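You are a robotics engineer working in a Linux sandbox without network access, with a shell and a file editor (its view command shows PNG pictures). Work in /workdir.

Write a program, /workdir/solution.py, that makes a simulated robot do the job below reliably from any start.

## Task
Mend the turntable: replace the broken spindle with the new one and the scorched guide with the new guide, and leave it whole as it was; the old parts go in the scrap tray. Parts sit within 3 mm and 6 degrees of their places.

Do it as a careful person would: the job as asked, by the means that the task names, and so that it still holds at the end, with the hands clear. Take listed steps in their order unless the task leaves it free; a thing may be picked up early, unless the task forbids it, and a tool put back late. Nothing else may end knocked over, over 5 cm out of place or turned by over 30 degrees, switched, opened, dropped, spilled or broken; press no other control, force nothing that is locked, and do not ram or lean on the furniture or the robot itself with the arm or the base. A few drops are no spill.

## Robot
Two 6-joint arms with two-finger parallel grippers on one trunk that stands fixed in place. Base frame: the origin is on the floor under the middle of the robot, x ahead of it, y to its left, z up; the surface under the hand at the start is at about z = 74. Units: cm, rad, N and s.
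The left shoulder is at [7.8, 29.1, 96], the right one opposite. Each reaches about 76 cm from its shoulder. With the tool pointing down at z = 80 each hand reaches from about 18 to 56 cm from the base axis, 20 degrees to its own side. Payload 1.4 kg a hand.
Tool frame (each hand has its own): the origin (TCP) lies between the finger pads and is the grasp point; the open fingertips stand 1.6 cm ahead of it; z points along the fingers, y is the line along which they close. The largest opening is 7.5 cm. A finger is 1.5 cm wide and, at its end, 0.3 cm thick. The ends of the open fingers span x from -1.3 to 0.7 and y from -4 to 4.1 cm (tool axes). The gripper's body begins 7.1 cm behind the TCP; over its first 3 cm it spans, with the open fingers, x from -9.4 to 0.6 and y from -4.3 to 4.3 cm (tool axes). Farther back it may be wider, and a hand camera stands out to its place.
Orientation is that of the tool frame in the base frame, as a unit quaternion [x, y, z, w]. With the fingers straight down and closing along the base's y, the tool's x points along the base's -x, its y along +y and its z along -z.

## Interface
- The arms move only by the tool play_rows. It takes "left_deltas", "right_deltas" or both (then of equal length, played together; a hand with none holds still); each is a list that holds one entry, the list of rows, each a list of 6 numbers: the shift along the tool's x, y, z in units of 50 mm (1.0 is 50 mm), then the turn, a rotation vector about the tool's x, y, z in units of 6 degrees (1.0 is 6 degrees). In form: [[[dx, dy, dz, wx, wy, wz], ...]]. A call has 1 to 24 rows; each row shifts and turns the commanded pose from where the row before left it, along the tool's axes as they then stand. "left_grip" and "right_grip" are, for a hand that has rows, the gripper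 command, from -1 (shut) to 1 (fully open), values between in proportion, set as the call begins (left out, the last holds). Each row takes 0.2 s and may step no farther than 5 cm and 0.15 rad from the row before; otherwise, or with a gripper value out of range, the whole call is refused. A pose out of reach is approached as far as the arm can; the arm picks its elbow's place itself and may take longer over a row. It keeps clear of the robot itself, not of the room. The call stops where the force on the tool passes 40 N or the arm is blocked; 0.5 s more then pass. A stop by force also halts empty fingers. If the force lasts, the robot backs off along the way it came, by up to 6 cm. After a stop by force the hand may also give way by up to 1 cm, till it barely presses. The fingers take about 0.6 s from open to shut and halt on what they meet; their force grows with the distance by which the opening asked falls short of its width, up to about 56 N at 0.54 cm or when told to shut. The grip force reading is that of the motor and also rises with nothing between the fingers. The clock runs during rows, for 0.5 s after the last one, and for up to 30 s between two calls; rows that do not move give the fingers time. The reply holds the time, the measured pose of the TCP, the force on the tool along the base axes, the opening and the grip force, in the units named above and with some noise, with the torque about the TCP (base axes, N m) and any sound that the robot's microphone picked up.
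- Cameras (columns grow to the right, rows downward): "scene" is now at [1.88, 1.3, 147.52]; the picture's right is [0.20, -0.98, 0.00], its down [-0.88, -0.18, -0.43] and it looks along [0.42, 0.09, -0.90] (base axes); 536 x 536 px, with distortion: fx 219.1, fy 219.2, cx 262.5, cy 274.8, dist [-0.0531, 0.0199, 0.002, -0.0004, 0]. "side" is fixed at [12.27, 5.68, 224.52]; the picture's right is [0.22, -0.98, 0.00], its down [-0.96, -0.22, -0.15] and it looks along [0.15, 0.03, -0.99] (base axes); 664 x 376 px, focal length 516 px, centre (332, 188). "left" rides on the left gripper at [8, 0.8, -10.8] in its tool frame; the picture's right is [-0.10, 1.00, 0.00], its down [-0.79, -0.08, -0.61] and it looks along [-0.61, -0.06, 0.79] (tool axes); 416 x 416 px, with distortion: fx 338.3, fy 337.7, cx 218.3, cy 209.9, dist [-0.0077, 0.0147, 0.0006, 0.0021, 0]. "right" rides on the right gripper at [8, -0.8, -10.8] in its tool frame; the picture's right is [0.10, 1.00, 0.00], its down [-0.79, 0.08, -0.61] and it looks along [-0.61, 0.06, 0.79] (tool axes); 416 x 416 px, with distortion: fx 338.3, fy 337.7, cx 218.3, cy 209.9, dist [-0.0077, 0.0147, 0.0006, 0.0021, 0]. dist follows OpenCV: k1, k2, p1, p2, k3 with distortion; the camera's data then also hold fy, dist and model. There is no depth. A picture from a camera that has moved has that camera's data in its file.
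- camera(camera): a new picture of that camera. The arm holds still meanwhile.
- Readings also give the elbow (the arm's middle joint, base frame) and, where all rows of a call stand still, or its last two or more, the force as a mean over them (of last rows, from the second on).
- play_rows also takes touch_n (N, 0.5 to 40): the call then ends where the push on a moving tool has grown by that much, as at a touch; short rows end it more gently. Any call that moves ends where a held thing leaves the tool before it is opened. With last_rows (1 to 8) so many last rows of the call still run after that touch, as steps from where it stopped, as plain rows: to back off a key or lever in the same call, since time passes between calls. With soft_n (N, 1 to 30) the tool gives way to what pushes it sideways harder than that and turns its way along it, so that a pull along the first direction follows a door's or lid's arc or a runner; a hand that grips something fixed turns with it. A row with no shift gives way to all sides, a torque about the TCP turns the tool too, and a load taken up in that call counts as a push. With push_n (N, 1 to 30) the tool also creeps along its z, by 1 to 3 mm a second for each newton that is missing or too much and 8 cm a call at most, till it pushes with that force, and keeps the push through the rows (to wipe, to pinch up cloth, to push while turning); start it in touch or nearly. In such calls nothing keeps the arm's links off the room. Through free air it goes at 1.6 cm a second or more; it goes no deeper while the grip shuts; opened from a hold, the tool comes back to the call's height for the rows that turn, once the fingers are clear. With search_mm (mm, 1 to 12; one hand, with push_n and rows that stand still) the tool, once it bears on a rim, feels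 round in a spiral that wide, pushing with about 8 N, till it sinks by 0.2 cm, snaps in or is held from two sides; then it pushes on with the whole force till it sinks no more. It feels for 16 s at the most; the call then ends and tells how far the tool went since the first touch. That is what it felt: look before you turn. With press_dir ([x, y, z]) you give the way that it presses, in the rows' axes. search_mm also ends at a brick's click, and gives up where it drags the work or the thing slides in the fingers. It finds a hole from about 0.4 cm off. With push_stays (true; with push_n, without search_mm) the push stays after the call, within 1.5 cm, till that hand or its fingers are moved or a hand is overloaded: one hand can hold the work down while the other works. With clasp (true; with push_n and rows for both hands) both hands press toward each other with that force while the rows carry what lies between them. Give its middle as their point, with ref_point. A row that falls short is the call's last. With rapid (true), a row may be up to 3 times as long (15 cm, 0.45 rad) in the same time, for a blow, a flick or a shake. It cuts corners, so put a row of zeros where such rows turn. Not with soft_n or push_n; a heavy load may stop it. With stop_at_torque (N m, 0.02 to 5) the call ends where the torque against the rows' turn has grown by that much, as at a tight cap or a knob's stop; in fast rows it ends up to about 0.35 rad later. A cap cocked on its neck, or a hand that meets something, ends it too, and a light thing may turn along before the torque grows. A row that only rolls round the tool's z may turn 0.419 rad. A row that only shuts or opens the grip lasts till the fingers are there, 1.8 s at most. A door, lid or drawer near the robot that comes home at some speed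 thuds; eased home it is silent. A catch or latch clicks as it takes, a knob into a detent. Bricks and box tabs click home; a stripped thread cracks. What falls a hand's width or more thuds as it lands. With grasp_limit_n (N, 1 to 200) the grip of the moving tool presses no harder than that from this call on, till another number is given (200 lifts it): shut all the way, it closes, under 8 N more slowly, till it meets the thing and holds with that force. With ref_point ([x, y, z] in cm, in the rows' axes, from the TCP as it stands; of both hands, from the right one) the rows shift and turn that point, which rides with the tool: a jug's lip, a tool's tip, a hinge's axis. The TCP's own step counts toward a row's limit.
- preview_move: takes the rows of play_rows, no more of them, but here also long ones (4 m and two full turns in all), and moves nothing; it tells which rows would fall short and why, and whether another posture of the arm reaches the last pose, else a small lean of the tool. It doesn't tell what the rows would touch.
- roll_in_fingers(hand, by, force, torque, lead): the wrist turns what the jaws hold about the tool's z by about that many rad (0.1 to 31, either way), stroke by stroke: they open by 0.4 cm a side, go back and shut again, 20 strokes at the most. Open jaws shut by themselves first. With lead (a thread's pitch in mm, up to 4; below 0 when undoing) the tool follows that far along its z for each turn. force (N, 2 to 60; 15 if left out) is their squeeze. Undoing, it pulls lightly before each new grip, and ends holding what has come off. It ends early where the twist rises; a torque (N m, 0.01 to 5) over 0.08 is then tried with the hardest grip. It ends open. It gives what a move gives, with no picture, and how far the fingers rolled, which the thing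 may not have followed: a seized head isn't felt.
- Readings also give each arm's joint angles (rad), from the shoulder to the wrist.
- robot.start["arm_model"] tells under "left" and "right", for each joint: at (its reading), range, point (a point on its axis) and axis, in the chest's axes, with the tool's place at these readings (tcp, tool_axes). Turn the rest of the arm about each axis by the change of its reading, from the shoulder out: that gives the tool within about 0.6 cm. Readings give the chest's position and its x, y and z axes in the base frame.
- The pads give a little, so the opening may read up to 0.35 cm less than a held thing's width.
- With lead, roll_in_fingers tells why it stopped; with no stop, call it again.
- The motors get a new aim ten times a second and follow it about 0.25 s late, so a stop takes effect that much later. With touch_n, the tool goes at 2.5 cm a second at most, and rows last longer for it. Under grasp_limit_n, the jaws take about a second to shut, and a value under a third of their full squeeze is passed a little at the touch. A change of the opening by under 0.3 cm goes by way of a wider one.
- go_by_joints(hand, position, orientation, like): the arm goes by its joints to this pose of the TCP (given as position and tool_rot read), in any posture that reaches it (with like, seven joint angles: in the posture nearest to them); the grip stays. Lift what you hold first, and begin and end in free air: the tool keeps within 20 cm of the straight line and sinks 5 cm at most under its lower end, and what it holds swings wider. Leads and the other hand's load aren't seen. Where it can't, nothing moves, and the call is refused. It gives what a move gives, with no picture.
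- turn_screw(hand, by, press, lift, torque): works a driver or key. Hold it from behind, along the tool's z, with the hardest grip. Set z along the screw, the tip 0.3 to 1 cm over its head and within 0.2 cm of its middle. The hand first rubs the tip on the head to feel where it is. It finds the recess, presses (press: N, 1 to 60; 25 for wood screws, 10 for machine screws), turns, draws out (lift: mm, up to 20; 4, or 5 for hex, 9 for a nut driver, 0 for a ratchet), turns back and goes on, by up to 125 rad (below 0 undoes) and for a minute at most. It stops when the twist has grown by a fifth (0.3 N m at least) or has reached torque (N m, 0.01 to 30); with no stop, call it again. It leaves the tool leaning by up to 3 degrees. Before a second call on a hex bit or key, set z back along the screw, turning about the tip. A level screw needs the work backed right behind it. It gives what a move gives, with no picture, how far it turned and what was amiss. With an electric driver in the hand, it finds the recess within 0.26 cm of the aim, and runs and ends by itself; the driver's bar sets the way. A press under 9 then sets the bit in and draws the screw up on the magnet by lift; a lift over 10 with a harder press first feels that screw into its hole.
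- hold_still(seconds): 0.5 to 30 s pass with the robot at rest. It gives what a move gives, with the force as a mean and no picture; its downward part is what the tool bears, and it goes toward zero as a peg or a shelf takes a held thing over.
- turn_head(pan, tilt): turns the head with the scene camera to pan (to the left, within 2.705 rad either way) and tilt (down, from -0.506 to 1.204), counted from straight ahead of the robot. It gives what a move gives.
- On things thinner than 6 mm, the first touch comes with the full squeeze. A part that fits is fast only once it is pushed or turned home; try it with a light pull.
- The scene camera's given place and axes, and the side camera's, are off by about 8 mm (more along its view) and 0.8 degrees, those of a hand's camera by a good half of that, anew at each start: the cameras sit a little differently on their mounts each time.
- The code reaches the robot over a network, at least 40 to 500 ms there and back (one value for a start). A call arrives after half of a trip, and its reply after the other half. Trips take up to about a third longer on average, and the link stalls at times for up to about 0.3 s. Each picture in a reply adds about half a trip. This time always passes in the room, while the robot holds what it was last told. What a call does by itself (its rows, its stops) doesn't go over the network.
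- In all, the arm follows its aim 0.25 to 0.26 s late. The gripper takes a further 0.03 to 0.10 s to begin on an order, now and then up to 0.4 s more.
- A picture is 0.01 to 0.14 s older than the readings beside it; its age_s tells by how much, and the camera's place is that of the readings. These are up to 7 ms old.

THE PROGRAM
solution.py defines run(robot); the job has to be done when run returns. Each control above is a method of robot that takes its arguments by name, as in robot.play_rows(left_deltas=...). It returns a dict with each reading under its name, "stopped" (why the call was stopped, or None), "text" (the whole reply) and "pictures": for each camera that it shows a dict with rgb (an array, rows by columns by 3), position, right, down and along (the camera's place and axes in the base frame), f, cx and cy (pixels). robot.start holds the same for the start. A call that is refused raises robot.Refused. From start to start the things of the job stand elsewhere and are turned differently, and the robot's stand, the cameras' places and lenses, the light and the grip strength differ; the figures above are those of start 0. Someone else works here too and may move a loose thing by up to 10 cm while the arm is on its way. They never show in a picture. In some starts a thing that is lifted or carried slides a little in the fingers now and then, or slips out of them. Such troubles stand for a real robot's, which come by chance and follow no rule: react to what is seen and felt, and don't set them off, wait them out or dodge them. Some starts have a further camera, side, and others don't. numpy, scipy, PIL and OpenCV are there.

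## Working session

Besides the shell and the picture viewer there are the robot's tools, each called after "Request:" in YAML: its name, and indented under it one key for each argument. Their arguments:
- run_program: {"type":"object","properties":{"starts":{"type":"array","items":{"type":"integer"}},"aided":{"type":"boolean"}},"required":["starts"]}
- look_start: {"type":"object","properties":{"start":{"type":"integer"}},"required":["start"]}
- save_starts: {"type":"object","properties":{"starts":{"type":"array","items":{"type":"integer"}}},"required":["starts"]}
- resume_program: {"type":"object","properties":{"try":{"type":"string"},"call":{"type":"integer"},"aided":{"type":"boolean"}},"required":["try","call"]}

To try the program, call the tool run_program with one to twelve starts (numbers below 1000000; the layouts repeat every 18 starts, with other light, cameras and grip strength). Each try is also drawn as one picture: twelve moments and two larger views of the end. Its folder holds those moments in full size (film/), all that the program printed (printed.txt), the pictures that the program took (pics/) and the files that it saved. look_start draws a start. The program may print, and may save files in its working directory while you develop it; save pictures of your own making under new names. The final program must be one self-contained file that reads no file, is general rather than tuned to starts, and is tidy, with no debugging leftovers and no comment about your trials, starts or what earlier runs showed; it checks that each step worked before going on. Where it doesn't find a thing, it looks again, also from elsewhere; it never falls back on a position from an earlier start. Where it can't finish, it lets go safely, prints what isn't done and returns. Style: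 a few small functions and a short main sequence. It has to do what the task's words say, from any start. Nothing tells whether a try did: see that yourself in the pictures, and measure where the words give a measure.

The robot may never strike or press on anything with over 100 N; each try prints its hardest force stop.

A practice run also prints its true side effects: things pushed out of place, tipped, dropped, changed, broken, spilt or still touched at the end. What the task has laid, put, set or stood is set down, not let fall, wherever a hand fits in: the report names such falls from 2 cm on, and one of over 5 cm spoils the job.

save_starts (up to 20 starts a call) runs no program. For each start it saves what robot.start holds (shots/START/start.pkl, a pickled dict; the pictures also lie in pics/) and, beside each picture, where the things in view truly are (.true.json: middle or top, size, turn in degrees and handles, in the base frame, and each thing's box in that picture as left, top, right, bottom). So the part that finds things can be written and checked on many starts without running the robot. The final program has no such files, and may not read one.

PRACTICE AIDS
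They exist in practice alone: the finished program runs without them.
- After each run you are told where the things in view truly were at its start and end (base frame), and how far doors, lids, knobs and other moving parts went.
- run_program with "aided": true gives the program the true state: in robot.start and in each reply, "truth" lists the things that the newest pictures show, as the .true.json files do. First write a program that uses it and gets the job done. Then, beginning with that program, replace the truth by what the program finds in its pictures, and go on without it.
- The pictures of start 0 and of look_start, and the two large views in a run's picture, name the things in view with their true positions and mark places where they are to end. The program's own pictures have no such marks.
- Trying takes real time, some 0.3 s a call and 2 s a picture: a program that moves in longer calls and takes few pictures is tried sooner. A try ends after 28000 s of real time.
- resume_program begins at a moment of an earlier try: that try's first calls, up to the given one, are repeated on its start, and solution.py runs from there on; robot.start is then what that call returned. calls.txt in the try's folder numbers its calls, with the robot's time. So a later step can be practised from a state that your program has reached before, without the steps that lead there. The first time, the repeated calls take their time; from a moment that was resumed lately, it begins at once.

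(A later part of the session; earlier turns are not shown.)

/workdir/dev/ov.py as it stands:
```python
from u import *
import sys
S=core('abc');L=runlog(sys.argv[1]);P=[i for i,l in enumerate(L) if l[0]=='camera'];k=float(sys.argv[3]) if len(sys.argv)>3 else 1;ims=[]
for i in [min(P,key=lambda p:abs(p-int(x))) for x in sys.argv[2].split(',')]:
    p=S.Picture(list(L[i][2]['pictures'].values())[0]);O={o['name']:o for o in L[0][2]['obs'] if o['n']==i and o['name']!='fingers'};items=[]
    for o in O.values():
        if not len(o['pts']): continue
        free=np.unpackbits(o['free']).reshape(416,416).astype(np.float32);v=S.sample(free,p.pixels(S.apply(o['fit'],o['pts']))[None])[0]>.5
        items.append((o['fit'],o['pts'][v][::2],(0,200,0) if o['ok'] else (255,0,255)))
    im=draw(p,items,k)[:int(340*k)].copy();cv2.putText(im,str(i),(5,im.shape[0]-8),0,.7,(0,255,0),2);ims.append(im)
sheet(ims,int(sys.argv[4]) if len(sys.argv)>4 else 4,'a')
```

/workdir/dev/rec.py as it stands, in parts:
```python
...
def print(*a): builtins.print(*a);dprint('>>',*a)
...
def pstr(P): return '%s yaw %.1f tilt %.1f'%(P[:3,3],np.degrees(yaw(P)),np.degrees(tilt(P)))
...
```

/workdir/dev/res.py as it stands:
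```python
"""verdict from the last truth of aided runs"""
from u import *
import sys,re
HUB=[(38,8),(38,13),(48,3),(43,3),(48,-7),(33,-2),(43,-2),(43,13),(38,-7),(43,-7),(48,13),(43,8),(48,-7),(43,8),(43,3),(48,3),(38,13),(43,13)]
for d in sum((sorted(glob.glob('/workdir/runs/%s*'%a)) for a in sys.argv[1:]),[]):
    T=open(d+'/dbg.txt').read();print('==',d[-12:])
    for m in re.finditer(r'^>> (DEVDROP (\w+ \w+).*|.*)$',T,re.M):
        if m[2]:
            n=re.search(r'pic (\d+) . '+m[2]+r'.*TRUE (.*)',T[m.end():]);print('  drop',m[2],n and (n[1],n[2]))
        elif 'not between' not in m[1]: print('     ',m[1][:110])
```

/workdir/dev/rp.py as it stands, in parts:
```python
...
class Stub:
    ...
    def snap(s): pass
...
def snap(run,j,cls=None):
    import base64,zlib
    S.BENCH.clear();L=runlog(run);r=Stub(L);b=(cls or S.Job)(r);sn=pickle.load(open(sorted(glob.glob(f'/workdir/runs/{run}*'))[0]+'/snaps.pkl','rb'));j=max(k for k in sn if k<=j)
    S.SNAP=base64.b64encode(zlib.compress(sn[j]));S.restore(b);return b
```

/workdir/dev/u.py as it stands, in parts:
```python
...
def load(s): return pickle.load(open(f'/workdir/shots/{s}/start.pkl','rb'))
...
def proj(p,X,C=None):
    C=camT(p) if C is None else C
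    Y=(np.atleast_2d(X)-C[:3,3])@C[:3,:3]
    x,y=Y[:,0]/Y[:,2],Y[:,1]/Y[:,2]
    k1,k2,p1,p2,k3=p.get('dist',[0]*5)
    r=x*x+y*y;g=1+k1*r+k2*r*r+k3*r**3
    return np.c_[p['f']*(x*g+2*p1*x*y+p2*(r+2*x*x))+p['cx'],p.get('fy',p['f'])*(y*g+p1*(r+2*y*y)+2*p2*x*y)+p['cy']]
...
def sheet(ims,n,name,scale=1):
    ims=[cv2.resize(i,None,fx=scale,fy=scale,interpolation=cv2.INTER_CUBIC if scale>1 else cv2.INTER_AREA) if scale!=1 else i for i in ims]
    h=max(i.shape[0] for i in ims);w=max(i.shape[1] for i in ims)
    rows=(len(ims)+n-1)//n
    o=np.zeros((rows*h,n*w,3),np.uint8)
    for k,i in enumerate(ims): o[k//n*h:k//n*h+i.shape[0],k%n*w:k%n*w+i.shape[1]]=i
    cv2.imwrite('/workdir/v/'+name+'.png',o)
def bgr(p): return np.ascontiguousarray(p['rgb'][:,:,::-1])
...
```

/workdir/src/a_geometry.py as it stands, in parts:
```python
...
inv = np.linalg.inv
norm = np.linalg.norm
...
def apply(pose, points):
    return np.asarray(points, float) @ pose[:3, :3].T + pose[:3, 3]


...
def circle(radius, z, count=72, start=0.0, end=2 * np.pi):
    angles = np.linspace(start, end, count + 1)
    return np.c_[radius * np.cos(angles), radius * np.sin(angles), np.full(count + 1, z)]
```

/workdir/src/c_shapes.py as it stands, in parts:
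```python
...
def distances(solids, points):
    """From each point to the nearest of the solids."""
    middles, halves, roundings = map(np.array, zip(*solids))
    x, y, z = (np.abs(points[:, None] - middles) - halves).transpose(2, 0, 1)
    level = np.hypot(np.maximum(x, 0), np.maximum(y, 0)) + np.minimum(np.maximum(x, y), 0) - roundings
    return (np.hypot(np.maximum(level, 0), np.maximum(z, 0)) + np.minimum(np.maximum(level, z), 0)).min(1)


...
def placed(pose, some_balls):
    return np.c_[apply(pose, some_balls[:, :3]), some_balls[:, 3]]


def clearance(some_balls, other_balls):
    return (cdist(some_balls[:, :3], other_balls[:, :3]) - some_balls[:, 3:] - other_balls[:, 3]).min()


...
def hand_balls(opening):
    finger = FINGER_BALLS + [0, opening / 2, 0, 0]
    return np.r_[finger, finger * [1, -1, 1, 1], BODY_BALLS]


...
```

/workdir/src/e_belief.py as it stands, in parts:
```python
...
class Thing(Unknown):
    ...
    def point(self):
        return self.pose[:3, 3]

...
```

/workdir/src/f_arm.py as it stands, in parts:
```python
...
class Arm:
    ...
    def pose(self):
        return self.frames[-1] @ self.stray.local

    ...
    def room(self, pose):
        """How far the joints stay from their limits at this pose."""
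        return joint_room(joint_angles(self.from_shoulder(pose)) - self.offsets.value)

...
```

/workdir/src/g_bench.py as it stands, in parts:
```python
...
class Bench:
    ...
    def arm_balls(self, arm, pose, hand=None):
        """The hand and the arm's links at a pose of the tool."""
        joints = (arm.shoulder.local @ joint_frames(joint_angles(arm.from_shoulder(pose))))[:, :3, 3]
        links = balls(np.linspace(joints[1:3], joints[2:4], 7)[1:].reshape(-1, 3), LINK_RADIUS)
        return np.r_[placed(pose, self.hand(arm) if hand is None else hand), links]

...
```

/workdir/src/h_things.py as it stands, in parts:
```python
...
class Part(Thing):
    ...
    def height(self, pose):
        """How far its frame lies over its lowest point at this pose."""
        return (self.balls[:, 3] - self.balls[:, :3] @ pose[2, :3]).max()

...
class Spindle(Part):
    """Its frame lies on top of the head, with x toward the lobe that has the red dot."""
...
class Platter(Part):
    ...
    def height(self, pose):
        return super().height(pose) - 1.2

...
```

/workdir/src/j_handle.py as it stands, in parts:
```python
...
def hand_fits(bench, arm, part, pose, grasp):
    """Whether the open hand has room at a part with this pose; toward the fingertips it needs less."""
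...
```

Request:
run_program:
  starts: [134,135,136,137,138,139,140,141]
  aided: true

```text
start 134: the program ran to its end; ended at 426 s after 189 calls; force stops 0; side effects: none; picture: runs/048_start134/film.png
truly, at the start (base frame, cm): new guide middle [44.6, 26.1, 74.7], turned -39.0 degrees; glass platter middle [38.0, -7.0, 81.1], turned -90.0 degrees; new spindle middle [25.4, -26.6, 75.4], turned -170.0 degrees; scrap top [44.5, -39.0, 74.4], turned -90.0 degrees; drilled block middle [26.5, -32.0, 74.8], turned -90.0 degrees; third new guide wheel middle [37.2, 23.2, 74.7], turned to -0.0 degrees (shut 0.0, open 360.0); scrap tray middle [44.5, -39.0, 75.5], turned -90.0 degrees
truly, at the end (base frame, cm): new guide middle [44.6, 26.1, 74.7], turned -39.0 degrees; glass platter middle [37.3, 46.8, 75.2], turned -70.0 degrees; new spindle middle [24.2, -27.8, 76.2], turned 36.0 degrees; broken spindle middle [44.4, -40.0, 75.8], turned 165.0 degrees; scorched guide middle [37.9, -7.1, 79.2], turned -40.0 degrees; scrap top [44.5, -39.0, 74.4], turned -90.0 degrees; drilled block middle [26.5, -32.0, 74.8], turned -90.0 degrees; second new guide wheel middle [45.9, 34.0, 74.7], turned to -0.0 degrees (shut 0.0, open 360.0); third scorched guide wheel middle [30.4, -9.8, 79.2], turned to -0.6 degrees (shut 0.0, open 360.0); first scorched guide wheel middle [44.0, -12.2, 79.2], turned to 1.9 degrees (shut 0.0, open 360.0); scrap tray middle [44.5, -39.0, 75.5], turned -90.0 degrees
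truly, parts that move: third new guide wheel turns from 0 (shut) to 360 (open) degrees: -0 at the start, -0 to -0 on the way, -0 at the end; first new guide wheel turns from 0 (shut) to 360 (open) degrees: 0 at the start, 0 to 0 on the way, 0 at the end; second new guide wheel turns from 0 (shut) to 360 (open) degrees: -0 at the start, -0 to -0 on the way, -0 at the end; third scorched guide wheel turns from 0 (shut) to 360 (open) degrees: -0.6 at the start, -0.6 to -0.6 on the way, -0.6 at the end; first scorched guide wheel turns from 0 (shut) to 360 (open) degrees: 1.9 at the start, 1.9 to 1.9 on the way, 1.9 at the end; second scorched guide wheel turns from 0 (shut) to 360 (open) degrees: -4.4 at the start, -4.4 to -4.4 on the way, -4.4 at the end
broken spindle: it is not between the fingers; trying again
new spindle: it is not between the fingers; trying again
EXC GiveUp('no hand can take the new spindle')

start 135: the program ran to its end; ended at 1296 s after 610 calls; force stops 0; side effects: none; picture: runs/048_start135/film.png
truly, at the start (base frame, cm): new guide middle [44.1, 22.2, 74.7], turned -64.0 degrees; glass platter middle [43.0, -7.0, 81.1], turned -90.0 degrees; new spindle middle [31.1, -40.5, 75.4], turned -85.0 degrees; scorched guide middle [43.0, -7.0, 79.2], turned -40.0 degrees; scrap top [49.5, -39.0, 74.4], turned -90.0 degrees; drilled block middle [31.5, -32.0, 74.8], turned -90.0 degrees; scrap tray middle [49.5, -39.0, 75.5], turned -90.0 degrees; third new guide wheel middle [36.1, 22.7, 74.7], turned to -0.0 degrees (shut 0.0, open 360.0); second new guide wheel middle [48.6, 28.8, 74.7], turned to -0.0 degrees (shut 0.0, open 360.0)
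truly, at the end (base frame, cm): new guide middle [43.0, -7.0, 79.2], turned -40.0 degrees; glass platter middle [43.2, -6.9, 81.1], turned -88.0 degrees; new spindle middle [43.0, -7.2, 79.0], turned -89.0 degrees; broken spindle middle [50.4, -39.4, 75.8], turned -92.0 degrees; scorched guide middle [50.1, -38.9, 75.1], turned -45.0 degrees; scrap top [49.5, -39.0, 74.4], turned -90.0 degrees; third scorched guide wheel middle [42.3, -41.0, 75.1], turned to 2.6 degrees (shut 0.0, open 360.0); drilled block middle [31.5, -32.0, 74.8], turned -90.0 degrees; scrap tray middle [49.5, -39.0, 75.5], turned -90.0 degrees; second scorched guide wheel middle [52.1, -31.1, 75.1], turned to -15.5 degrees (shut 0.0, open 360.0); first scorched guide wheel middle [55.7, -44.5, 75.1], turned to 3.2 degrees (shut 0.0, open 360.0)
truly, parts that move: third new guide wheel turns from 0 (shut) to 360 (open) degrees: -0 at the start, -142.5 to 55.5 on the way, 53.7 at the end; second new guide wheel turns from 0 (shut) to 360 (open) degrees: -0 at the start, -377.2 to -0 on the way, -374.5 at the end; first new guide wheel turns from 0 (shut) to 360 (open) degrees: -0 at the start, -426.1 to -0 on the way, -402.6 at the end; third scorched guide wheel turns from 0 (shut) to 360 (open) degrees: 4.3 at the start, 1.8 to 4.3 on the way, 2.6 at the end; second scorched guide wheel turns from 0 (shut) to 360 (open) degrees: -10.1 at the start, -15.8 to -10.1 on the way, -15.5 at the end; first scorched guide wheel turns from 0 (shut) to 360 (open) degrees: 2.5 at the start, 2.5 to 3.2 on the way, 3.2 at the end
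glass platter: it is not between the fingers; trying again
new spindle: it is not between the fingers; trying again
glass platter: the hand is blocked; trying again
glass platter: its way is blocked; trying again

start 136: the program ran to its end; ended at 367 s after 166 calls; force stops 0; side effects: none; picture: runs/048_start136/film.png
truly, at the start (base frame, cm): new guide middle [46.1, 42.0, 74.7], turned -66.0 degrees; glass platter middle [48.0, 13.0, 81.1], turned -90.0 degrees; new spindle middle [31.5, -14.1, 75.2], turned -95.0 degrees; scrap top [54.5, -19.0, 74.4], turned -90.0 degrees; drilled block middle [36.2, -15.4, 74.8], turned -92.0 degrees; first new guide wheel middle [49.4, 34.7, 74.7], turned to 0.0 degrees (shut 0.0, open 360.0); third new guide wheel middle [38.1, 42.8, 74.7], turned to -0.0 degrees (shut 0.0, open 360.0); scrap tray middle [54.5, -19.0, 75.5], turned -90.0 degrees
truly, at the end (base frame, cm): new guide middle [46.1, 42.0, 74.7], turned -66.0 degrees; glass platter middle [45.1, 64.3, 75.2], turned -93.0 degrees; new spindle middle [31.5, -14.1, 75.2], turned -95.0 degrees; broken spindle middle [55.5, -18.7, 75.8], turned -88.0 degrees; scorched guide middle [47.9, 13.0, 79.2], turned -40.0 degrees; scrap top [54.5, -19.0, 74.4], turned -90.0 degrees; second new guide wheel middle [50.8, 48.4, 74.7], turned to -0.0 degrees (shut 0.0, open 360.0); drilled block middle [36.2, -15.4, 74.8], turned -92.0 degrees; scrap tray middle [54.5, -19.0, 75.5], turned -90.0 degrees; first scorched guide wheel middle [54.0, 7.9, 79.2], turned to 4.7 degrees (shut 0.0, open 360.0)
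truly, parts that move: first new guide wheel turns from 0 (shut) to 360 (open) degrees: 0 at the start, 0 to 0 on the way, 0 at the end; third new guide wheel turns from 0 (shut) to 360 (open) degrees: -0 at the start, -0 to -0 on the way, -0 at the end; second new guide wheel turns from 0 (shut) to 360 (open) degrees: -0 at the start, -0 to -0 on the way, -0 at the end; first scorched guide wheel turns from 0 (shut) to 360 (open) degrees: 4.7 at the start, 4.7 to 4.7 on the way, 4.7 at the end; third scorched guide wheel turns from 0 (shut) to 360 (open) degrees: -2.2 at the start, -2.2 to -2.2 on the way, -2.2 at the end; second scorched guide wheel turns from 0 (shut) to 360 (open) degrees: -0.3 at the start, -0.3 to -0.3 on the way, -0.3 at the end
glass platter: it is not between the fingers; trying again
EXC GiveUp('no hand can take the new spindle')

start 137: the program ran to its end; ended at 736 s after 405 calls; force stops 0; side effects: none; picture: runs/048_start137/film.png
truly, at the start (base frame, cm): new guide middle [34.9, 40.6, 74.7], turned -69.0 degrees; glass platter middle [43.0, 8.0, 81.1], turned -90.0 degrees; new spindle middle [30.0, -24.4, 75.4], turned 149.0 degrees; scorched guide middle [43.0, 8.0, 79.2], turned -40.0 degrees; scrap top [49.5, -24.0, 74.4], turned -90.0 degrees; drilled block middle [33.0, -22.6, 74.8], turned -101.0 degrees; first new guide wheel middle [37.8, 33.2, 74.7], turned to 0.0 degrees (shut 0.0, open 360.0); scrap tray middle [49.5, -24.0, 75.5], turned -90.0 degrees; third new guide wheel middle [27.0, 41.9, 74.7], turned to -0.0 degrees (shut 0.0, open 360.0)
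truly, at the end (base frame, cm): new guide middle [43.0, 7.9, 79.2], turned -40.0 degrees; glass platter middle [43.1, 7.8, 81.1], turned -89.0 degrees; new spindle middle [43.0, 7.8, 79.0], turned -90.0 degrees; broken spindle middle [50.1, -24.0, 75.8], turned -89.0 degrees; scorched guide middle [50.1, -23.8, 75.1], turned -45.0 degrees; scrap top [49.5, -24.0, 74.4], turned -90.0 degrees; third scorched guide wheel middle [42.3, -25.9, 75.1], turned to -0.3 degrees (shut 0.0, open 360.0); drilled block middle [33.0, -22.6, 74.8], turned -101.0 degrees; scrap tray middle [49.5, -24.0, 75.5], turned -90.0 degrees; first scorched guide wheel middle [55.7, -29.5, 75.1], turned to -3.0 degrees (shut 0.0, open 360.0); second scorched guide wheel middle [52.1, -16.1, 75.1], turned to -8.6 degrees (shut 0.0, open 360.0)
truly, parts that move: first new guide wheel turns from 0 (shut) to 360 (open) degrees: 0 at the start, -1.2 to 0 on the way, -1.2 at the end; third new guide wheel turns from 0 (shut) to 360 (open) degrees: -0 at the start, -7.7 to 2 on the way, -7.7 at the end; second new guide wheel turns from 0 (shut) to 360 (open) degrees: -0 at the start, -6 to -0 on the way, -6 at the end; third scorched guide wheel turns from 0 (shut) to 360 (open) degrees: 3.1 at the start, -0.3 to 3.1 on the way, -0.3 at the end; first scorched guide wheel turns from 0 (shut) to 360 (open) degrees: -0.8 at the start, -3.9 to 2.6 on the way, -3 at the end; second scorched guide wheel turns from 0 (shut) to 360 (open) degrees: -9.8 at the start, -9.8 to -5.5 on the way, -8.6 at the end
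glass platter: it is not between the fingers; trying again
scorched guide: it is not between the fingers; trying again
new guide: it is not between the fingers; trying again

start 138: the program ran to its end; ended at 836 s after 452 calls; force stops 0; side effects: none; picture: runs/048_start138/film.png
truly, at the start (base frame, cm): new guide middle [41.6, 25.2, 74.7], turned -82.0 degrees; glass platter middle [48.0, -7.0, 81.1], turned -90.0 degrees; new spindle middle [29.2, -25.8, 75.4], turned -58.0 degrees; scrap top [54.5, -39.0, 74.4], turned -90.0 degrees; drilled block middle [36.5, -32.0, 74.8], turned -90.0 degrees; third new guide wheel middle [34.2, 28.2, 74.7], turned to -0.0 degrees (shut 0.0, open 360.0); second new guide wheel middle [47.9, 30.2, 74.7], turned to -0.0 degrees (shut 0.0, open 360.0); scrap tray middle [54.5, -39.0, 75.5], turned -90.0 degrees
truly, at the end (base frame, cm): new guide middle [48.0, -6.9, 79.2], turned -40.0 degrees; glass platter middle [48.1, -7.0, 81.1], turned -89.0 degrees; new spindle middle [48.0, -7.2, 79.0], turned -90.0 degrees; broken spindle middle [55.2, -40.4, 75.9], turned -89.0 degrees; scorched guide middle [54.8, -38.8, 75.1], turned -51.0 degrees; scrap top [54.5, -39.0, 74.4], turned -90.0 degrees; drilled block middle [36.5, -32.0, 74.8], turned -90.0 degrees; third scorched guide wheel middle [46.9, -40.0, 75.1], turned to -10.7 degrees (shut 0.0, open 360.0); scrap tray middle [54.5, -39.0, 75.5], turned -90.0 degrees; second scorched guide wheel middle [57.7, -31.3, 75.1], turned to 13.6 degrees (shut 0.0, open 360.0); first scorched guide wheel middle [59.8, -45.0, 75.1], turned to 136.3 degrees (shut 0.0, open 360.0)
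truly, parts that move: third new guide wheel turns from 0 (shut) to 360 (open) degrees: -0 at the start, -0.1 to -0 on the way, -0.1 at the end; second new guide wheel turns from 0 (shut) to 360 (open) degrees: -0 at the start, -3.7 to -0 on the way, -3.7 at the end; first new guide wheel turns from 0 (shut) to 360 (open) degrees: 0 at the start, 0 to 1.3 on the way, 1.3 at the end; third scorched guide wheel turns from 0 (shut) to 360 (open) degrees: -9.7 at the start, -10.7 to -9.7 on the way, -10.7 at the end; first scorched guide wheel turns from 0 (shut) to 360 (open) degrees: 1.6 at the start, 1.6 to 136.3 on the way, 136.3 at the end; second scorched guide wheel turns from 0 (shut) to 360 (open) degrees: -5.8 at the start, -5.8 to 13.6 on the way, 13.6 at the end
glass platter: it is not between the fingers; trying again
broken spindle: it is not between the fingers; trying again

start 139: the program ran to its end; ended at 686 s after 278 calls; force stops 0; side effects: none; picture: runs/048_start139/film.png
truly, at the start (base frame, cm): new guide middle [42.5, 39.4, 74.7], turned -57.0 degrees; glass platter middle [43.0, 8.0, 81.1], turned -90.0 degrees; new spindle middle [26.0, -16.7, 75.4], turned 6.0 degrees; scorched guide middle [43.0, 8.0, 79.2], turned -40.0 degrees; scrap top [49.5, -24.0, 74.4], turned -90.0 degrees; drilled block middle [31.5, -17.0, 74.8], turned -90.0 degrees; third new guide wheel middle [34.5, 39.0, 74.7], turned to -0.0 degrees (shut 0.0, open 360.0); scrap tray middle [49.5, -24.0, 75.5], turned -90.0 degrees; second new guide wheel middle [46.1, 46.6, 74.7], turned to -0.0 degrees (shut 0.0, open 360.0)
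truly, at the end (base frame, cm): new guide middle [42.5, 39.4, 74.7], turned -57.0 degrees; glass platter middle [43.2, 60.5, 75.2], turned -62.0 degrees; new spindle middle [39.5, 0.7, 80.3], turned -44.0 degrees; broken spindle middle [50.4, -24.6, 75.8], turned -95.0 degrees; scorched guide middle [42.9, 7.9, 79.2], turned -40.0 degrees; scrap top [49.5, -24.0, 74.4], turned -90.0 degrees; first new guide wheel middle [46.9, 32.8, 74.7], turned to 0.0 degrees (shut 0.0, open 360.0); third new guide wheel middle [34.5, 39.0, 74.7], turned to -0.0 degrees (shut 0.0, open 360.0); drilled block middle [31.5, -17.0, 74.8], turned -90.0 degrees; scrap tray middle [49.5, -24.0, 75.5], turned -90.0 degrees; second new guide wheel middle [46.1, 46.6, 74.7], turned to -0.0 degrees (shut 0.0, open 360.0)
truly, parts that move: third new guide wheel turns from 0 (shut) to 360 (open) degrees: -0 at the start, -0 to -0 on the way, -0 at the end; second new guide wheel turns from 0 (shut) to 360 (open) degrees: -0 at the start, -0 to -0 on the way, -0 at the end; first new guide wheel turns from 0 (shut) to 360 (open) degrees: 0 at the start, 0 to 0 on the way, 0 at the end; third scorched guide wheel turns from 0 (shut) to 360 (open) degrees: 0.3 at the start, 0.3 to 0.4 on the way, 0.4 at the end; first scorched guide wheel turns from 0 (shut) to 360 (open) degrees: 50.8 at the start, 50.7 to 50.8 on the way, 50.7 at the end; second scorched guide wheel turns from 0 (shut) to 360 (open) degrees: -9.5 at the start, -9.5 to -9.5 on the way, -9.5 at the end
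glass platter: it is not between the fingers; trying again
broken spindle: it is not between the fingers; trying again
new spindle: it is not between the fingers; trying again
EXC GiveUp('the new spindle is not to be seen')

start 140: the program ran to its end; ended at 787 s after 433 calls; force stops 0; side effects: none; picture: runs/048_start140/film.png
truly, at the start (base frame, cm): new guide middle [41.1, 33.1, 74.7], turned -84.0 degrees; glass platter middle [43.0, 3.0, 81.1], turned -90.0 degrees; new spindle middle [29.4, -15.5, 75.4], turned 115.0 degrees; scrap top [49.5, -29.0, 74.4], turned -90.0 degrees; drilled block middle [31.5, -22.0, 74.8], turned -90.0 degrees; first new guide wheel middle [41.9, 25.2, 74.7], turned to -0.0 degrees (shut 0.0, open 360.0); third new guide wheel middle [33.8, 36.4, 74.7], turned to -0.0 degrees (shut 0.0, open 360.0); second new guide wheel middle [47.6, 37.8, 74.7], turned to -0.0 degrees (shut 0.0, open 360.0); scrap tray middle [49.5, -29.0, 75.5], turned -90.0 degrees
truly, at the end (base frame, cm): new guide middle [43.0, 3.1, 79.2], turned -39.0 degrees; glass platter middle [43.0, 3.0, 81.1], turned -89.0 degrees; new spindle middle [43.0, 2.8, 79.0], turned -90.0 degrees; broken spindle middle [50.2, -29.3, 75.8], turned -92.0 degrees; scorched guide middle [50.0, -28.8, 75.1], turned -45.0 degrees; scrap top [49.5, -29.0, 74.4], turned -90.0 degrees; third scorched guide wheel middle [42.3, -30.8, 75.1], turned to -35.6 degrees (shut 0.0, open 360.0); drilled block middle [31.5, -22.0, 74.8], turned -90.0 degrees; scrap tray middle [49.5, -29.0, 75.5], turned -90.0 degrees; first scorched guide wheel middle [55.6, -34.4, 75.1], turned to -0.3 degrees (shut 0.0, open 360.0); second scorched guide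 wheel middle [52.1, -21.1, 75.1], turned to 44.1 degrees (shut 0.0, open 360.0)
truly, parts that move: first new guide wheel turns from 0 (shut) to 360 (open) degrees: -0 at the start, -0.8 to -0 on the way, -0.8 at the end; third new guide wheel turns from 0 (shut) to 360 (open) degrees: -0 at the start, -0 to 0.2 on the way, 0.2 at the end; second new guide wheel turns from 0 (shut) to 360 (open) degrees: -0 at the start, -1.1 to -0 on the way, -1.1 at the end; third scorched guide wheel turns from 0 (shut) to 360 (open) degrees: -35.1 at the start, -35.7 to -34.1 on the way, -35.6 at the end; first scorched guide wheel turns from 0 (shut) to 360 (open) degrees: -1.7 at the start, -1.7 to -0.3 on the way, -0.3 at the end; second scorched guide wheel turns from 0 (shut) to 360 (open) degrees: 41 at the start, 41 to 44.1 on the way, 44.1 at the end
new spindle: it is not between the fingers; trying again
glass platter: it is not between the fingers; trying again

start 141: the program ran to its end; ended at 643 s after 336 calls; force stops 0; side effects: none; picture: runs/048_start141/film.png
truly, at the start (base frame, cm): new guide middle [50.5, 33.9, 74.7], turned -65.0 degrees; glass platter middle [48.0, 3.0, 81.1], turned -90.0 degrees; new spindle middle [36.1, -31.6, 75.4], turned 5.0 degrees; scrap top [54.5, -29.0, 74.4], turned -90.0 degrees; drilled block middle [36.5, -22.0, 74.8], turned -90.0 degrees; third new guide wheel middle [42.6, 34.6, 74.7], turned to -0.0 degrees (shut 0.0, open 360.0); scrap tray middle [54.5, -29.0, 75.5], turned -90.0 degrees; second new guide wheel middle [55.2, 40.4, 74.7], turned to -0.0 degrees (shut 0.0, open 360.0)
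truly, at the end (base frame, cm): new guide middle [47.9, 3.0, 79.2], turned -40.0 degrees; glass platter middle [47.9, 3.0, 81.1], turned -90.0 degrees; new spindle middle [48.0, 2.8, 79.0], turned -90.0 degrees; broken spindle middle [55.3, -29.0, 75.8], turned -89.0 degrees; scorched guide middle [55.0, -28.6, 75.1], turned -45.0 degrees; scrap top [54.5, -29.0, 74.4], turned -90.0 degrees; third scorched guide wheel middle [47.2, -30.7, 75.1], turned to -3.8 degrees (shut 0.0, open 360.0); drilled block middle [36.5, -22.0, 74.8], turned -90.0 degrees; scrap tray middle [54.5, -29.0, 75.5], turned -90.0 degrees; first scorched guide wheel middle [60.6, -34.3, 75.1], turned to -2.6 degrees (shut 0.0, open 360.0); second scorched guide wheel middle [57.1, -20.9, 75.1], turned to -1.5 degrees (shut 0.0, open 360.0)
truly, parts that move: third new guide wheel turns from 0 (shut) to 360 (open) degrees: -0 at the start, -0 to 15.7 on the way, 15.7 at the end; second new guide wheel turns from 0 (shut) to 360 (open) degrees: -0 at the start, -12.1 to -0 on the way, -9.5 at the end; first new guide wheel turns from 0 (shut) to 360 (open) degrees: -0 at the start, -1.2 to 24.2 on the way, 24.2 at the end; third scorched guide wheel turns from 0 (shut) to 360 (open) degrees: -4 at the start, -4.1 to -3.8 on the way, -3.8 at the end; first scorched guide wheel turns from 0 (shut) to 360 (open) degrees: -4.2 at the start, -4.2 to -2.6 on the way, -2.6 at the end; second scorched guide wheel turns from 0 (shut) to 360 (open) degrees: 4 at the start, -1.7 to 4.5 on the way, -1.5 at the end
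new guide: it is not between the fingers; trying again
glass platter: it is not between the fingers; trying again
```

```bash
cd /workdir/dev && python res.py 048; for s in 134 136; do grep -v "^  File\|^    " ../runs/048_start$s/dbg.txt | grep -E "new spindle|block" | cut -c1-170 | tail -7; done; grep -h -E "pic .* (new spindle|drilled block)" ../runs/045_start{64,82}/dbg.txt ../runs/046_start118/dbg.txt| grep -v rel | cut -c1-150 | head -20
```

```text
== 048_start134
  drop broken spindle ('115', '[37.2, -6.8, 80.0] -138.0 49')
  drop new spindle ('186', '[24.2, -27.8, 76.2] 36.0 152')
      EXC GiveUp('no hand can take the new spindle')
== 048_start135
  drop glass platter ('71', '[43.1, -0.4, 81.4] -87.0 2')
  drop new spindle ('216', '[43.8, -12.8, 80.1] -91.0 48')
      glass platter: the hand is blocked; trying again
      glass platter: its way is blocked; trying again
      MISFIT [0.25 0.14] [[43.2, -7.2, 81.1], [43.1, -7.0, 79.2]]
      MISFIT [0.18 0.07] [[43.2, -6.9, 81.1], [43.0, -7.0, 79.2]]
== 048_start136
  drop glass platter ('81', '[47.4, 21.3, 81.4] -86.0 3')
      EXC GiveUp('no hand can take the new spindle')
== 048_start137
  drop glass platter ('67', '[43.8, 19.6, 81.1] -82.0 0')
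  drop scorched guide ('210', '[43.0, 7.9, 79.2] -40.0 0')
  drop new guide ('275', '[42.6, 28.7, 77.6] -61.0 25')
      MISFIT [0.16 0.09] [[43.1, 7.8, 81.1], [43.0, 7.9, 79.2]]
== 048_start138
  drop glass platter ('76', '[48.1, 4.3, 81.1] -85.0 0')
  drop broken spindle ('144', '[54.2, -20.1, 80.8] -90.0 58')
      MISFIT [0.27 0.16] [[48.2, -7.0, 81.1], [48.1, -6.9, 79.2]]
      MISFIT [0.31 0.21] [[47.9, -6.7, 81.1], [48.0, -6.8, 79.2]]
      MISFIT [0.06 0.11] [[48.1, -7.0, 81.1], [48.0, -6.9, 79.2]]
== 048_start139
  drop glass platter ('68', '[43.3, 11.8, 80.9] -88.0 3')
  drop broken spindle ('133', '[49.6, -24.2, 75.8] -90.0 0')
  drop new spindle ('202', '[39.5, 0.7, 80.3] -44.0 51')
      EXC GiveUp('the new spindle is not to be seen')
== 048_start140
  drop new spindle ('147', '[40.8, -1.2, 80.5] -121.0 0')
  drop glass platter ('365', '[43.9, 30.6, 75.2] -70.0 0')
      MISFIT [0.06 0.05] [[43.0, 3.0, 81.1], [43.0, 3.1, 79.2]]
== 048_start141
  drop new guide ('221', '[46.5, 2.4, 79.6] -39.0 3')
  drop glass platter ('289', '[47.5, 30.7, 75.2] -68.0 0')
      MISFIT [0.05 0.07] [[47.9, 3.0, 81.1], [47.9, 3.0, 79.2]]
   pic 177 r new spindle OK 0.83/58 chi 2 [ 25.08 -27.07  79.98] yaw -170.4 tilt 2.7  TRUE [25.2, -26.8, 78.4] -170.0 2
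>> DEVDROP new spindle [ 29.99 -23.21  85.58]
>> new spindle: it is not between the fingers; trying again
   pic 186 r new spindle NO 0.12/13 chi 8 [ 30.01 -23.01  87.12] yaw -148.9 tilt 2.3  TRUE [24.2, -27.8, 76.2] 36.0 152
   pic 186 r new spindle OK 0.95/69 chi 6 [ 23.83 -28.74  74.93] yaw 54.4 tilt 172.0  TRUE [24.2, -27.8, 76.2] 36.0 152
<run_path>.GiveUp: no hand can take the new spindle
>> EXC GiveUp('no hand can take the new spindle')
   pic 24 r drilled block OK 1.00/72 chi 0 [ 35.38 -15.71  75.6 ] yaw -0.0 tilt 0.0  TRUE [36.2, -15.4, 74.8] -92.0 0
   pic 26 r new spindle OK 0.91/100 chi 15 [ 28.45 -15.16  76.79] yaw 11.3 tilt 58.6  TRUE [31.5, -14.1, 75.2] -95.0 57
   pic 163 r new spindle OK 1.00/105 chi 3 [ 28.23 -14.62  76.44] yaw -108.3 tilt 58.5  TRUE [31.5, -14.1, 75.2] -95.0 57
<run_path>.GiveUp: no hand can take the new spindle
>> EXC GiveUp('no hand can take the new spindle')
   pic 25 r drilled block OK 1.00/72 chi 0 [ 35.52 -16.15  75.6 ] yaw -0.0 tilt 0.0  TRUE [36.2, -15.4, 74.8] -92.0 0
   pic 27 r new spindle OK 0.91/99 chi 0 [ 29.83 -14.65  75.96] yaw 10.6 tilt 58.4  TRUE [31.5, -14.1, 75.2] -95.0 57
   pic 113 r new spindle OK 1.00/106 chi 2 [ 29.59 -14.16  75.93] yaw -107.8 tilt 57.9  TRUE [31.5, -14.1, 75.2] -95.0 57
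   pic 120 r new spindle OK 1.00/102 chi 0 [ 29.6  -14.17  75.98] yaw -107.8 tilt 58.1  TRUE [31.5, -14.1, 75.2] -95.0 57
   pic 123 r new spindle OK 1.00/103 chi 1 [ 29.61 -14.16  76.01] yaw -107.8 tilt 58.2  TRUE [31.5, -14.1, 75.2] -95.0 57
   pic 128 r new spindle OK 0.89/83 chi 0 [ 29.42 -14.17  78.91] yaw -108.4 tilt 57.8  TRUE [31.3, -14.2, 78.0] -95.0 57
   pic 131 r new spindle OK 0.94/87 chi 0 [ 35.35 -23.08  79.08] yaw -152.4 tilt 57.9  TRUE [37.0, -23.7, 78.2] -140.0 57
   pic 137 r new spindle OK 1.00/101 chi 0 [ 35.6  -22.95  76.05] yaw -152.7 tilt 58.7  TRUE [37.2, -23.6, 75.2] -140.0 57
   pic 145 r new spindle OK 0.84/79 chi 1 [ 35.57 -22.92  76.12] yaw -152.8 tilt 59.1  TRUE [37.2, -23.6, 75.2] -140.0 57
   pic 149 r new spindle OK 0.73/64 chi 1 [ 35.56 -22.93  76.13] yaw -152.9 tilt 59.3  TRUE [37.2, -23.6, 75.2] -140.0 57
   pic 154 r new spindle NO 0.38/35 chi 0 [ 35.39 -23.03  79.01] yaw -152.4 tilt 59.1  TRUE [36.9, -23.8, 78.0] -140.0 57
   pic 154 r new spindle OK* 0.97/88 chi 0 [ 35.36 -23.01  79.07] yaw -152.0 tilt 57.8  TRUE [36.9, -23.8, 78.0] -140.0 57
   pic 157 r new spindle OK 0.96/87 chi 0 [ 34.18 -23.15  79.9 ] yaw -149.8 tilt 0.4  TRUE [34.8, -23.1, 78.6] -150.0 1
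   pic 163 r new spindle OK 1.00/107 chi 0 [ 34.6  -23.22  76.74] yaw -150.7 tilt 0.3  TRUE [35.2, -23.2, 75.4] -151.0 0
   pic 167 r new spindle OK 0.86/90 chi 5 [ 34.59 -23.14  76.94] yaw -150.7 tilt 0.5  TRUE [35.2, -23.2, 75.4] -151.0 0
   pic 171 r new spindle OK 0.83/88 chi 2 [ 34.55 -23.14  76.93] yaw -150.7 tilt 0.4  TRUE [35.2, -23.2, 75.4] -151.0 0
   pic 176 r new spindle OK 0.68/49 chi 2 [ 34.13 -23.18  79.79] yaw -150.4 tilt 2.9  TRUE [34.9, -23.1, 78.2] -150.0 2
   pic 25 r drilled block OK 0.99/71 chi 0 [ 35.37 -15.63  75.6 ] yaw -0.0 tilt 0.0  TRUE [36.2, -15.4, 74.8] -92.0 0
   pic 27 r new spindle OK 0.91/99 chi 0 [ 29.62 -14.29  75.97] yaw 11.6 tilt 57.9  TRUE [31.5, -14.1, 75.2] -95.0 57
   pic 116 r new spindle OK 1.00/103 chi 3 [ 29.46 -13.98  75.97] yaw -107.7 tilt 57.7  TRUE [31.5, -14.1, 75.2] -95.0 57
```

```bash
cd /workdir/dev && grep -E "pic " ../runs/048_start136/dbg.txt | cut -c1-150 | head -14;  grep -v "^  File\|^    " ../runs/048_start136/dbg.txt | tail -12 | cut -c1-170; cat > t.py <<'EOF'
from rp import *
import time,itertools
b=snap('048_start136',999);P=b.new_spindle;rad=np.radians
for t in (P,b.block,b.base,b.tray): print(t.name,S.pstr(t.pose))
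print(np.degrees(b.right.offsets.value),b.right.shoulder.value)
for a in (b.right,b.left):
    ok=[(i,round(a.room(P.pose@g.tool),2),S.hand_fits(b,a,P,P.pose,g)) for i,g in enumerate(P.grasps) if a.room(P.pose@g.tool)>0]
    print(a.side,len(ok),[o[:2] for o in ok if o[2]])
EOF
python t.py; python ov.py 048_start136 24,26,163,166 0.9 4
```

```text
   pic 8 l base OK 1.00/210 chi 2 [47.83 12.19 79.  ] yaw 1.2 tilt 0.0  
   pic 12 r base OK 0.97/195 chi 11 [47.57 12.67 79.  ] yaw -0.5 tilt 0.0  
   pic 15 r base OK 0.94/193 chi 3 [47.46 12.91 79.  ] yaw 0.3 tilt 0.0  
   pic 18 r base OK 0.94/233 chi 9 [47.44 12.75 79.  ] yaw -0.6 tilt 0.0  
   pic 21 r scrap tray OK 0.82/96 chi 4 [ 54.   -19.55  76.99] yaw -0.6 tilt 0.0  TRUE [54.5, -19.0, 75.5] -90.0 0
   pic 24 r drilled block OK 1.00/72 chi 0 [ 35.38 -15.71  75.6 ] yaw -0.0 tilt 0.0  TRUE [36.2, -15.4, 74.8] -92.0 0
   pic 26 r new spindle OK 0.91/100 chi 15 [ 28.45 -15.16  76.79] yaw 11.3 tilt 58.6  TRUE [31.5, -14.1, 75.2] -95.0 57
   pic 30 l base OK 0.87/223 chi 8 [46.67 12.4  79.01] yaw -1.2 tilt 0.0  
   pic 33 l base OK 0.91/210 chi 5 [46.59 12.52 79.01] yaw -1.1 tilt 0.0  
   pic 36 l base OK 0.96/171 chi 4 [46.58 12.53 79.01] yaw -0.9 tilt 0.0  
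   pic 39 l new guide OK 1.00/164 chi 1 [44.9  41.48 74.76] yaw 53.2 tilt 0.5  TRUE [46.1, 42.0, 74.7] -66.0 0
   pic 43 r glass platter OK 0.98/60 chi 2 [46.63 12.44 82.33] yaw -0.9 tilt 0.3 rel [ 0.08 -0.14  3.33] TRUE [48.0, 13.0, 81.1] -90.0 0
   pic 81 l glass platter NO 0.26/18 chi 8 [46.89 20.19 90.46] yaw -0.5 tilt 6.5  TRUE [47.4, 21.3, 81.4] -86.0 3
   pic 81 l glass platter OK* 0.96/68 chi 2 [46.17 20.67 82.09] yaw -0.5 tilt 1.5 rel [-0.56  8.12  3.09] TRUE [47.4, 21.3, 81.4] -86.0 3
#153 t343 r to [ 52.6 -19.4  78. ] err [0.07 0.01 0.24] [ 0.  -0.1  0. ] trim 6 Fz -0.1 w 3.86 0  
#155 t349 r to [ 51.7 -21.2  83.8] err [-0.08  0.06 -0.18] [-0.3  0.5  0.3] trim 2 Fz -0.9 w 5.58   
   pic 157 r broken spindle OK 0.86/60 chi 1 [ 53.3  -19.24  77.45] yaw -89.1 tilt 2.3  TRUE [55.5, -18.7, 75.8] -88.0 0
#158 t354 r to [ 41.3 -21.3 101.2] err [-0.09 -0.1   0.01] [ 0.   0.1 -0. ] trim 1 Fz -1.7 w 5.58   
   pic 160 r scrap tray OK 0.83/79 chi 2 [ 53.08 -19.54  76.99] yaw -0.4 tilt 0.1  TRUE [54.5, -19.0, 75.5] -90.0 0
#161 t360 r to [ 27.3 -14.4  86. ] err [-0.01  0.41 -0.06] [ 0.   0.1 -0.4] trim 5 Fz 0.3 w 5.58   
   pic 163 r new spindle OK 1.00/105 chi 3 [ 28.23 -14.62  76.44] yaw -108.3 tilt 58.5  TRUE [31.5, -14.1, 75.2] -95.0 57
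#164 t365 r to [ 25.7 -29.2  99.3] err [-0.14 -0.12  0.16] [-0.1 -0.2  0.1] trim 3 Fz 0.0 w 5.58   
Traceback (most recent call last):
<run_path>.GiveUp: no hand can take the new spindle

>> EXC GiveUp('no hand can take the new spindle')
new spindle [ 28.23 -14.62  76.44] yaw -108.3 tilt 58.5
drilled block [ 34.17 -15.88  75.6 ] yaw 0.0 tilt 0.0
base [46.46 12.44 79.  ] yaw -0.6 tilt 0.0
scrap tray [ 52.95 -19.56  76.99] yaw -0.5 tilt 0.1
[-0.99  0.25  0.28  3.61 -2.55  0.9 ] [-0.54 -0.55 -0.08 -0.01 -0.   -0.  ]
right 50 []
left 88 [(125, np.float64(0.31))]
```

View /workdir/v/a.png

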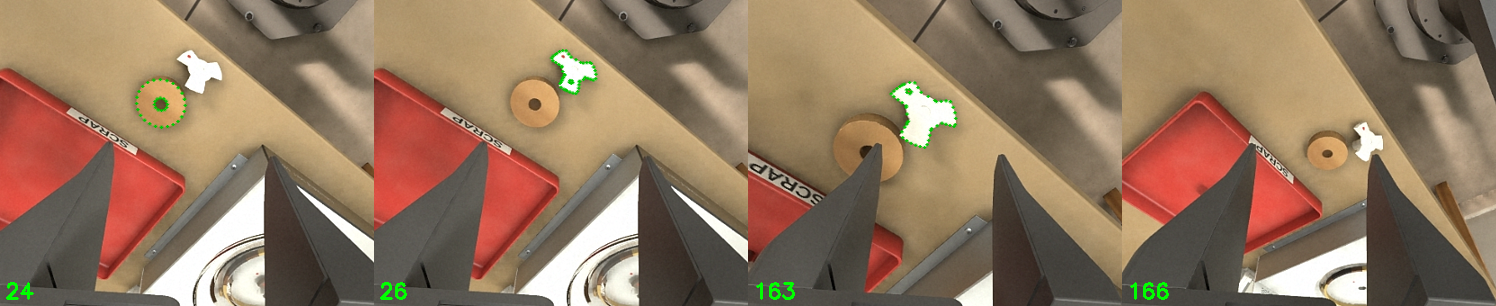

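```bash
cd /workdir/dev && cat >> rp.py <<'EOF'
def why(b,a,P,pose,g):
    tool=pose@g.tool;h=b.arm_balls(a,tool,S.hand_balls(g.opening));h[:,3]+=np.minimum(.1*np.linalg.norm(h[:,:3]-tool[:3,3],axis=1),1.3)-.35;p,r=h[:,:3],h[:,3]
    o={'table':(p[:,2]-74-r).min(),'robot':np.where(r<5,S.distances(S.ROBOT_SOLIDS,p)-r,9).min()}
    for t in b.things:
        if t.known and t is not P: o[t.name]=(S.distances(t.solids,S.apply(inv(t.pose),p))-r).min() if t.solids else S.clearance(h,S.placed(t.pose,t.balls))
    return min(o.values()),{k:round(float(v),2) for k,v in o.items() if v<.3}
def grasps(b,P,a,n=8):
    R=sorted([(why(b,a,P,P.pose,g),i,a.room(P.pose@g.tool)) for i,g in enumerate(P.grasps) if a.room(P.pose@g.tool)>0],key=lambda r:-r[0][0])
    for w,i,r in R[:n]: print(' ',a.side,i,'room %.2f'%r,'dir',(P.pose@P.grasps[i].tool)[:3,2].round(2),w[1])
EOF
cat > t.py <<'EOF'
from rp import *
for run,j in (('048_start136',999),('045_start64',116),('046_start118',116)):
    b=snap(run,j);P=b.new_spindle;print(run,S.pstr(P.pose),P.point[2]-P.height(P.pose),b.block.point-P.point)
    grasps(b,P,b.right);grasps(b,P,b.left,2)
print(len(S.Spindle.along_lobe),len(S.Spindle.across_lobes)*3,len(S.Spindle.grasps))
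EOF
python t.py
```

```text
048_start136 [ 28.23 -14.62  76.44] yaw -108.3 tilt 58.5 74.51449389396979 [ 5.93 -1.26 -0.84]
  right 126 room 0.84 dir [ 0.08  0.01 -1.  ] {'robot': -0.6}
  right 146 room 0.50 dir [ 0.14  0.74 -0.66] {'table': -0.86, 'robot': -0.62}
  right 23 room 0.37 dir [ 0.86 -0.04 -0.51] {'table': -0.18, 'robot': -1.04}
  right 76 room 0.01 dir [ 0.84  0.26 -0.48] {'table': -0.95, 'robot': -1.62}
  right 147 room 0.39 dir [ 0.24  0.7  -0.67] {'table': -0.83, 'robot': -1.67}
  right 24 room 0.27 dir [ 0.85  0.06 -0.52] {'table': -0.12, 'robot': -1.68}
  right 134 room 0.10 dir [ 0.78  0.16 -0.61] {'table': -1.17, 'robot': -1.74}
  right 127 room 0.74 dir [ 0.18  0.03 -0.98] {'robot': -1.77}
  left 125 room 0.31 dir [-0.02 -0.01 -1.  ] {}
  left 124 room 0.34 dir [ 0.08  0.01 -1.  ] {'robot': -0.04}
045_start64 [ 29.59 -14.16  75.93] yaw -107.8 tilt 57.9 74.00648256372511 [ 5.78 -1.31 -0.33]
  right 126 room 0.87 dir [ 0.07  0.01 -1.  ] {}
  right 127 room 0.76 dir [ 0.17  0.03 -0.99] {'robot': -0.29}
  right 23 room 0.37 dir [ 0.85 -0.03 -0.52] {'table': -0.63}
  right 24 room 0.27 dir [ 0.85  0.07 -0.53] {'table': -0.63, 'robot': -0.36}
  right 25 room 0.19 dir [ 0.83  0.17 -0.53] {'table': -0.63, 'robot': -0.96}
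  right 22 room 0.49 dir [ 0.85 -0.14 -0.5 ] {'table': -1.14, 'robot': -0.31}
  right 182 room 0.01 dir [ 0.32  0.66 -0.68] {'table': -1.2, 'robot': -0.73}
  right 148 room 0.30 dir [ 0.32  0.66 -0.68] {'table': -1.3, 'robot': -1.1}
  left 124 room 0.34 dir [ 0.07  0.01 -1.  ] {}
  left 125 room 0.30 dir [-0.03 -0.01 -1.  ] {}
046_start118 [ 29.52 -14.09  76.04] yaw -107.8 tilt 57.8 74.11805546192535 [ 5.87 -1.26 -0.44]
  right 126 room 0.87 dir [ 0.07  0.01 -1.  ] {}
  right 127 room 0.76 dir [ 0.17  0.03 -0.99] {'robot': -0.35}
  right 23 room 0.38 dir [ 0.85 -0.04 -0.52] {'table': -0.51, 'robot': 0.27}
  right 24 room 0.28 dir [ 0.85  0.07 -0.53] {'table': -0.51, 'robot': -0.47}
  right 22 room 0.49 dir [ 0.85 -0.14 -0.5 ] {'table': -1.05, 'robot': -0.39}
  right 25 room 0.19 dir [ 0.83  0.17 -0.53] {'table': -0.51, 'robot': -1.07}
  right 182 room 0.01 dir [ 0.32  0.65 -0.68] {'table': -1.08, 'robot': -0.81}
  right 148 room 0.30 dir [ 0.32  0.65 -0.68] {'table': -1.17, 'robot': -1.17}
  left 124 room 0.33 dir [ 0.07  0.01 -1.  ] {}
  left 125 room 0.30 dir [-0.04 -0.02 -1.  ] {}
66 120 264
```

```bash
cd /workdir/dev && cat > t.py <<'EOF'
from u import *
d=load(0);p=d['pictures']['side'];ims=[]
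def lines(p,k):
    im=cv2.resize(bgr(p),None,fx=k,fy=k,interpolation=cv2.INTER_CUBIC)
    for z,x,c in ((92.5,15.5,(0,255,0)),(79,15.5,(255,0,0))):
        q=proj(p,np.array([[x,y,z] for y in np.linspace(-45,45,19)]))*k
        for u,v in q: cv2.circle(im,(int(u),int(v)),2,c,-1)
    return im
a=lines(p,2)[250:752,150:1200];b=lines(d['pictures']['scene'],2)[600:1072]
sheet([a,b],1,'a')
EOF
python t.py
```

```text
(no output)
```

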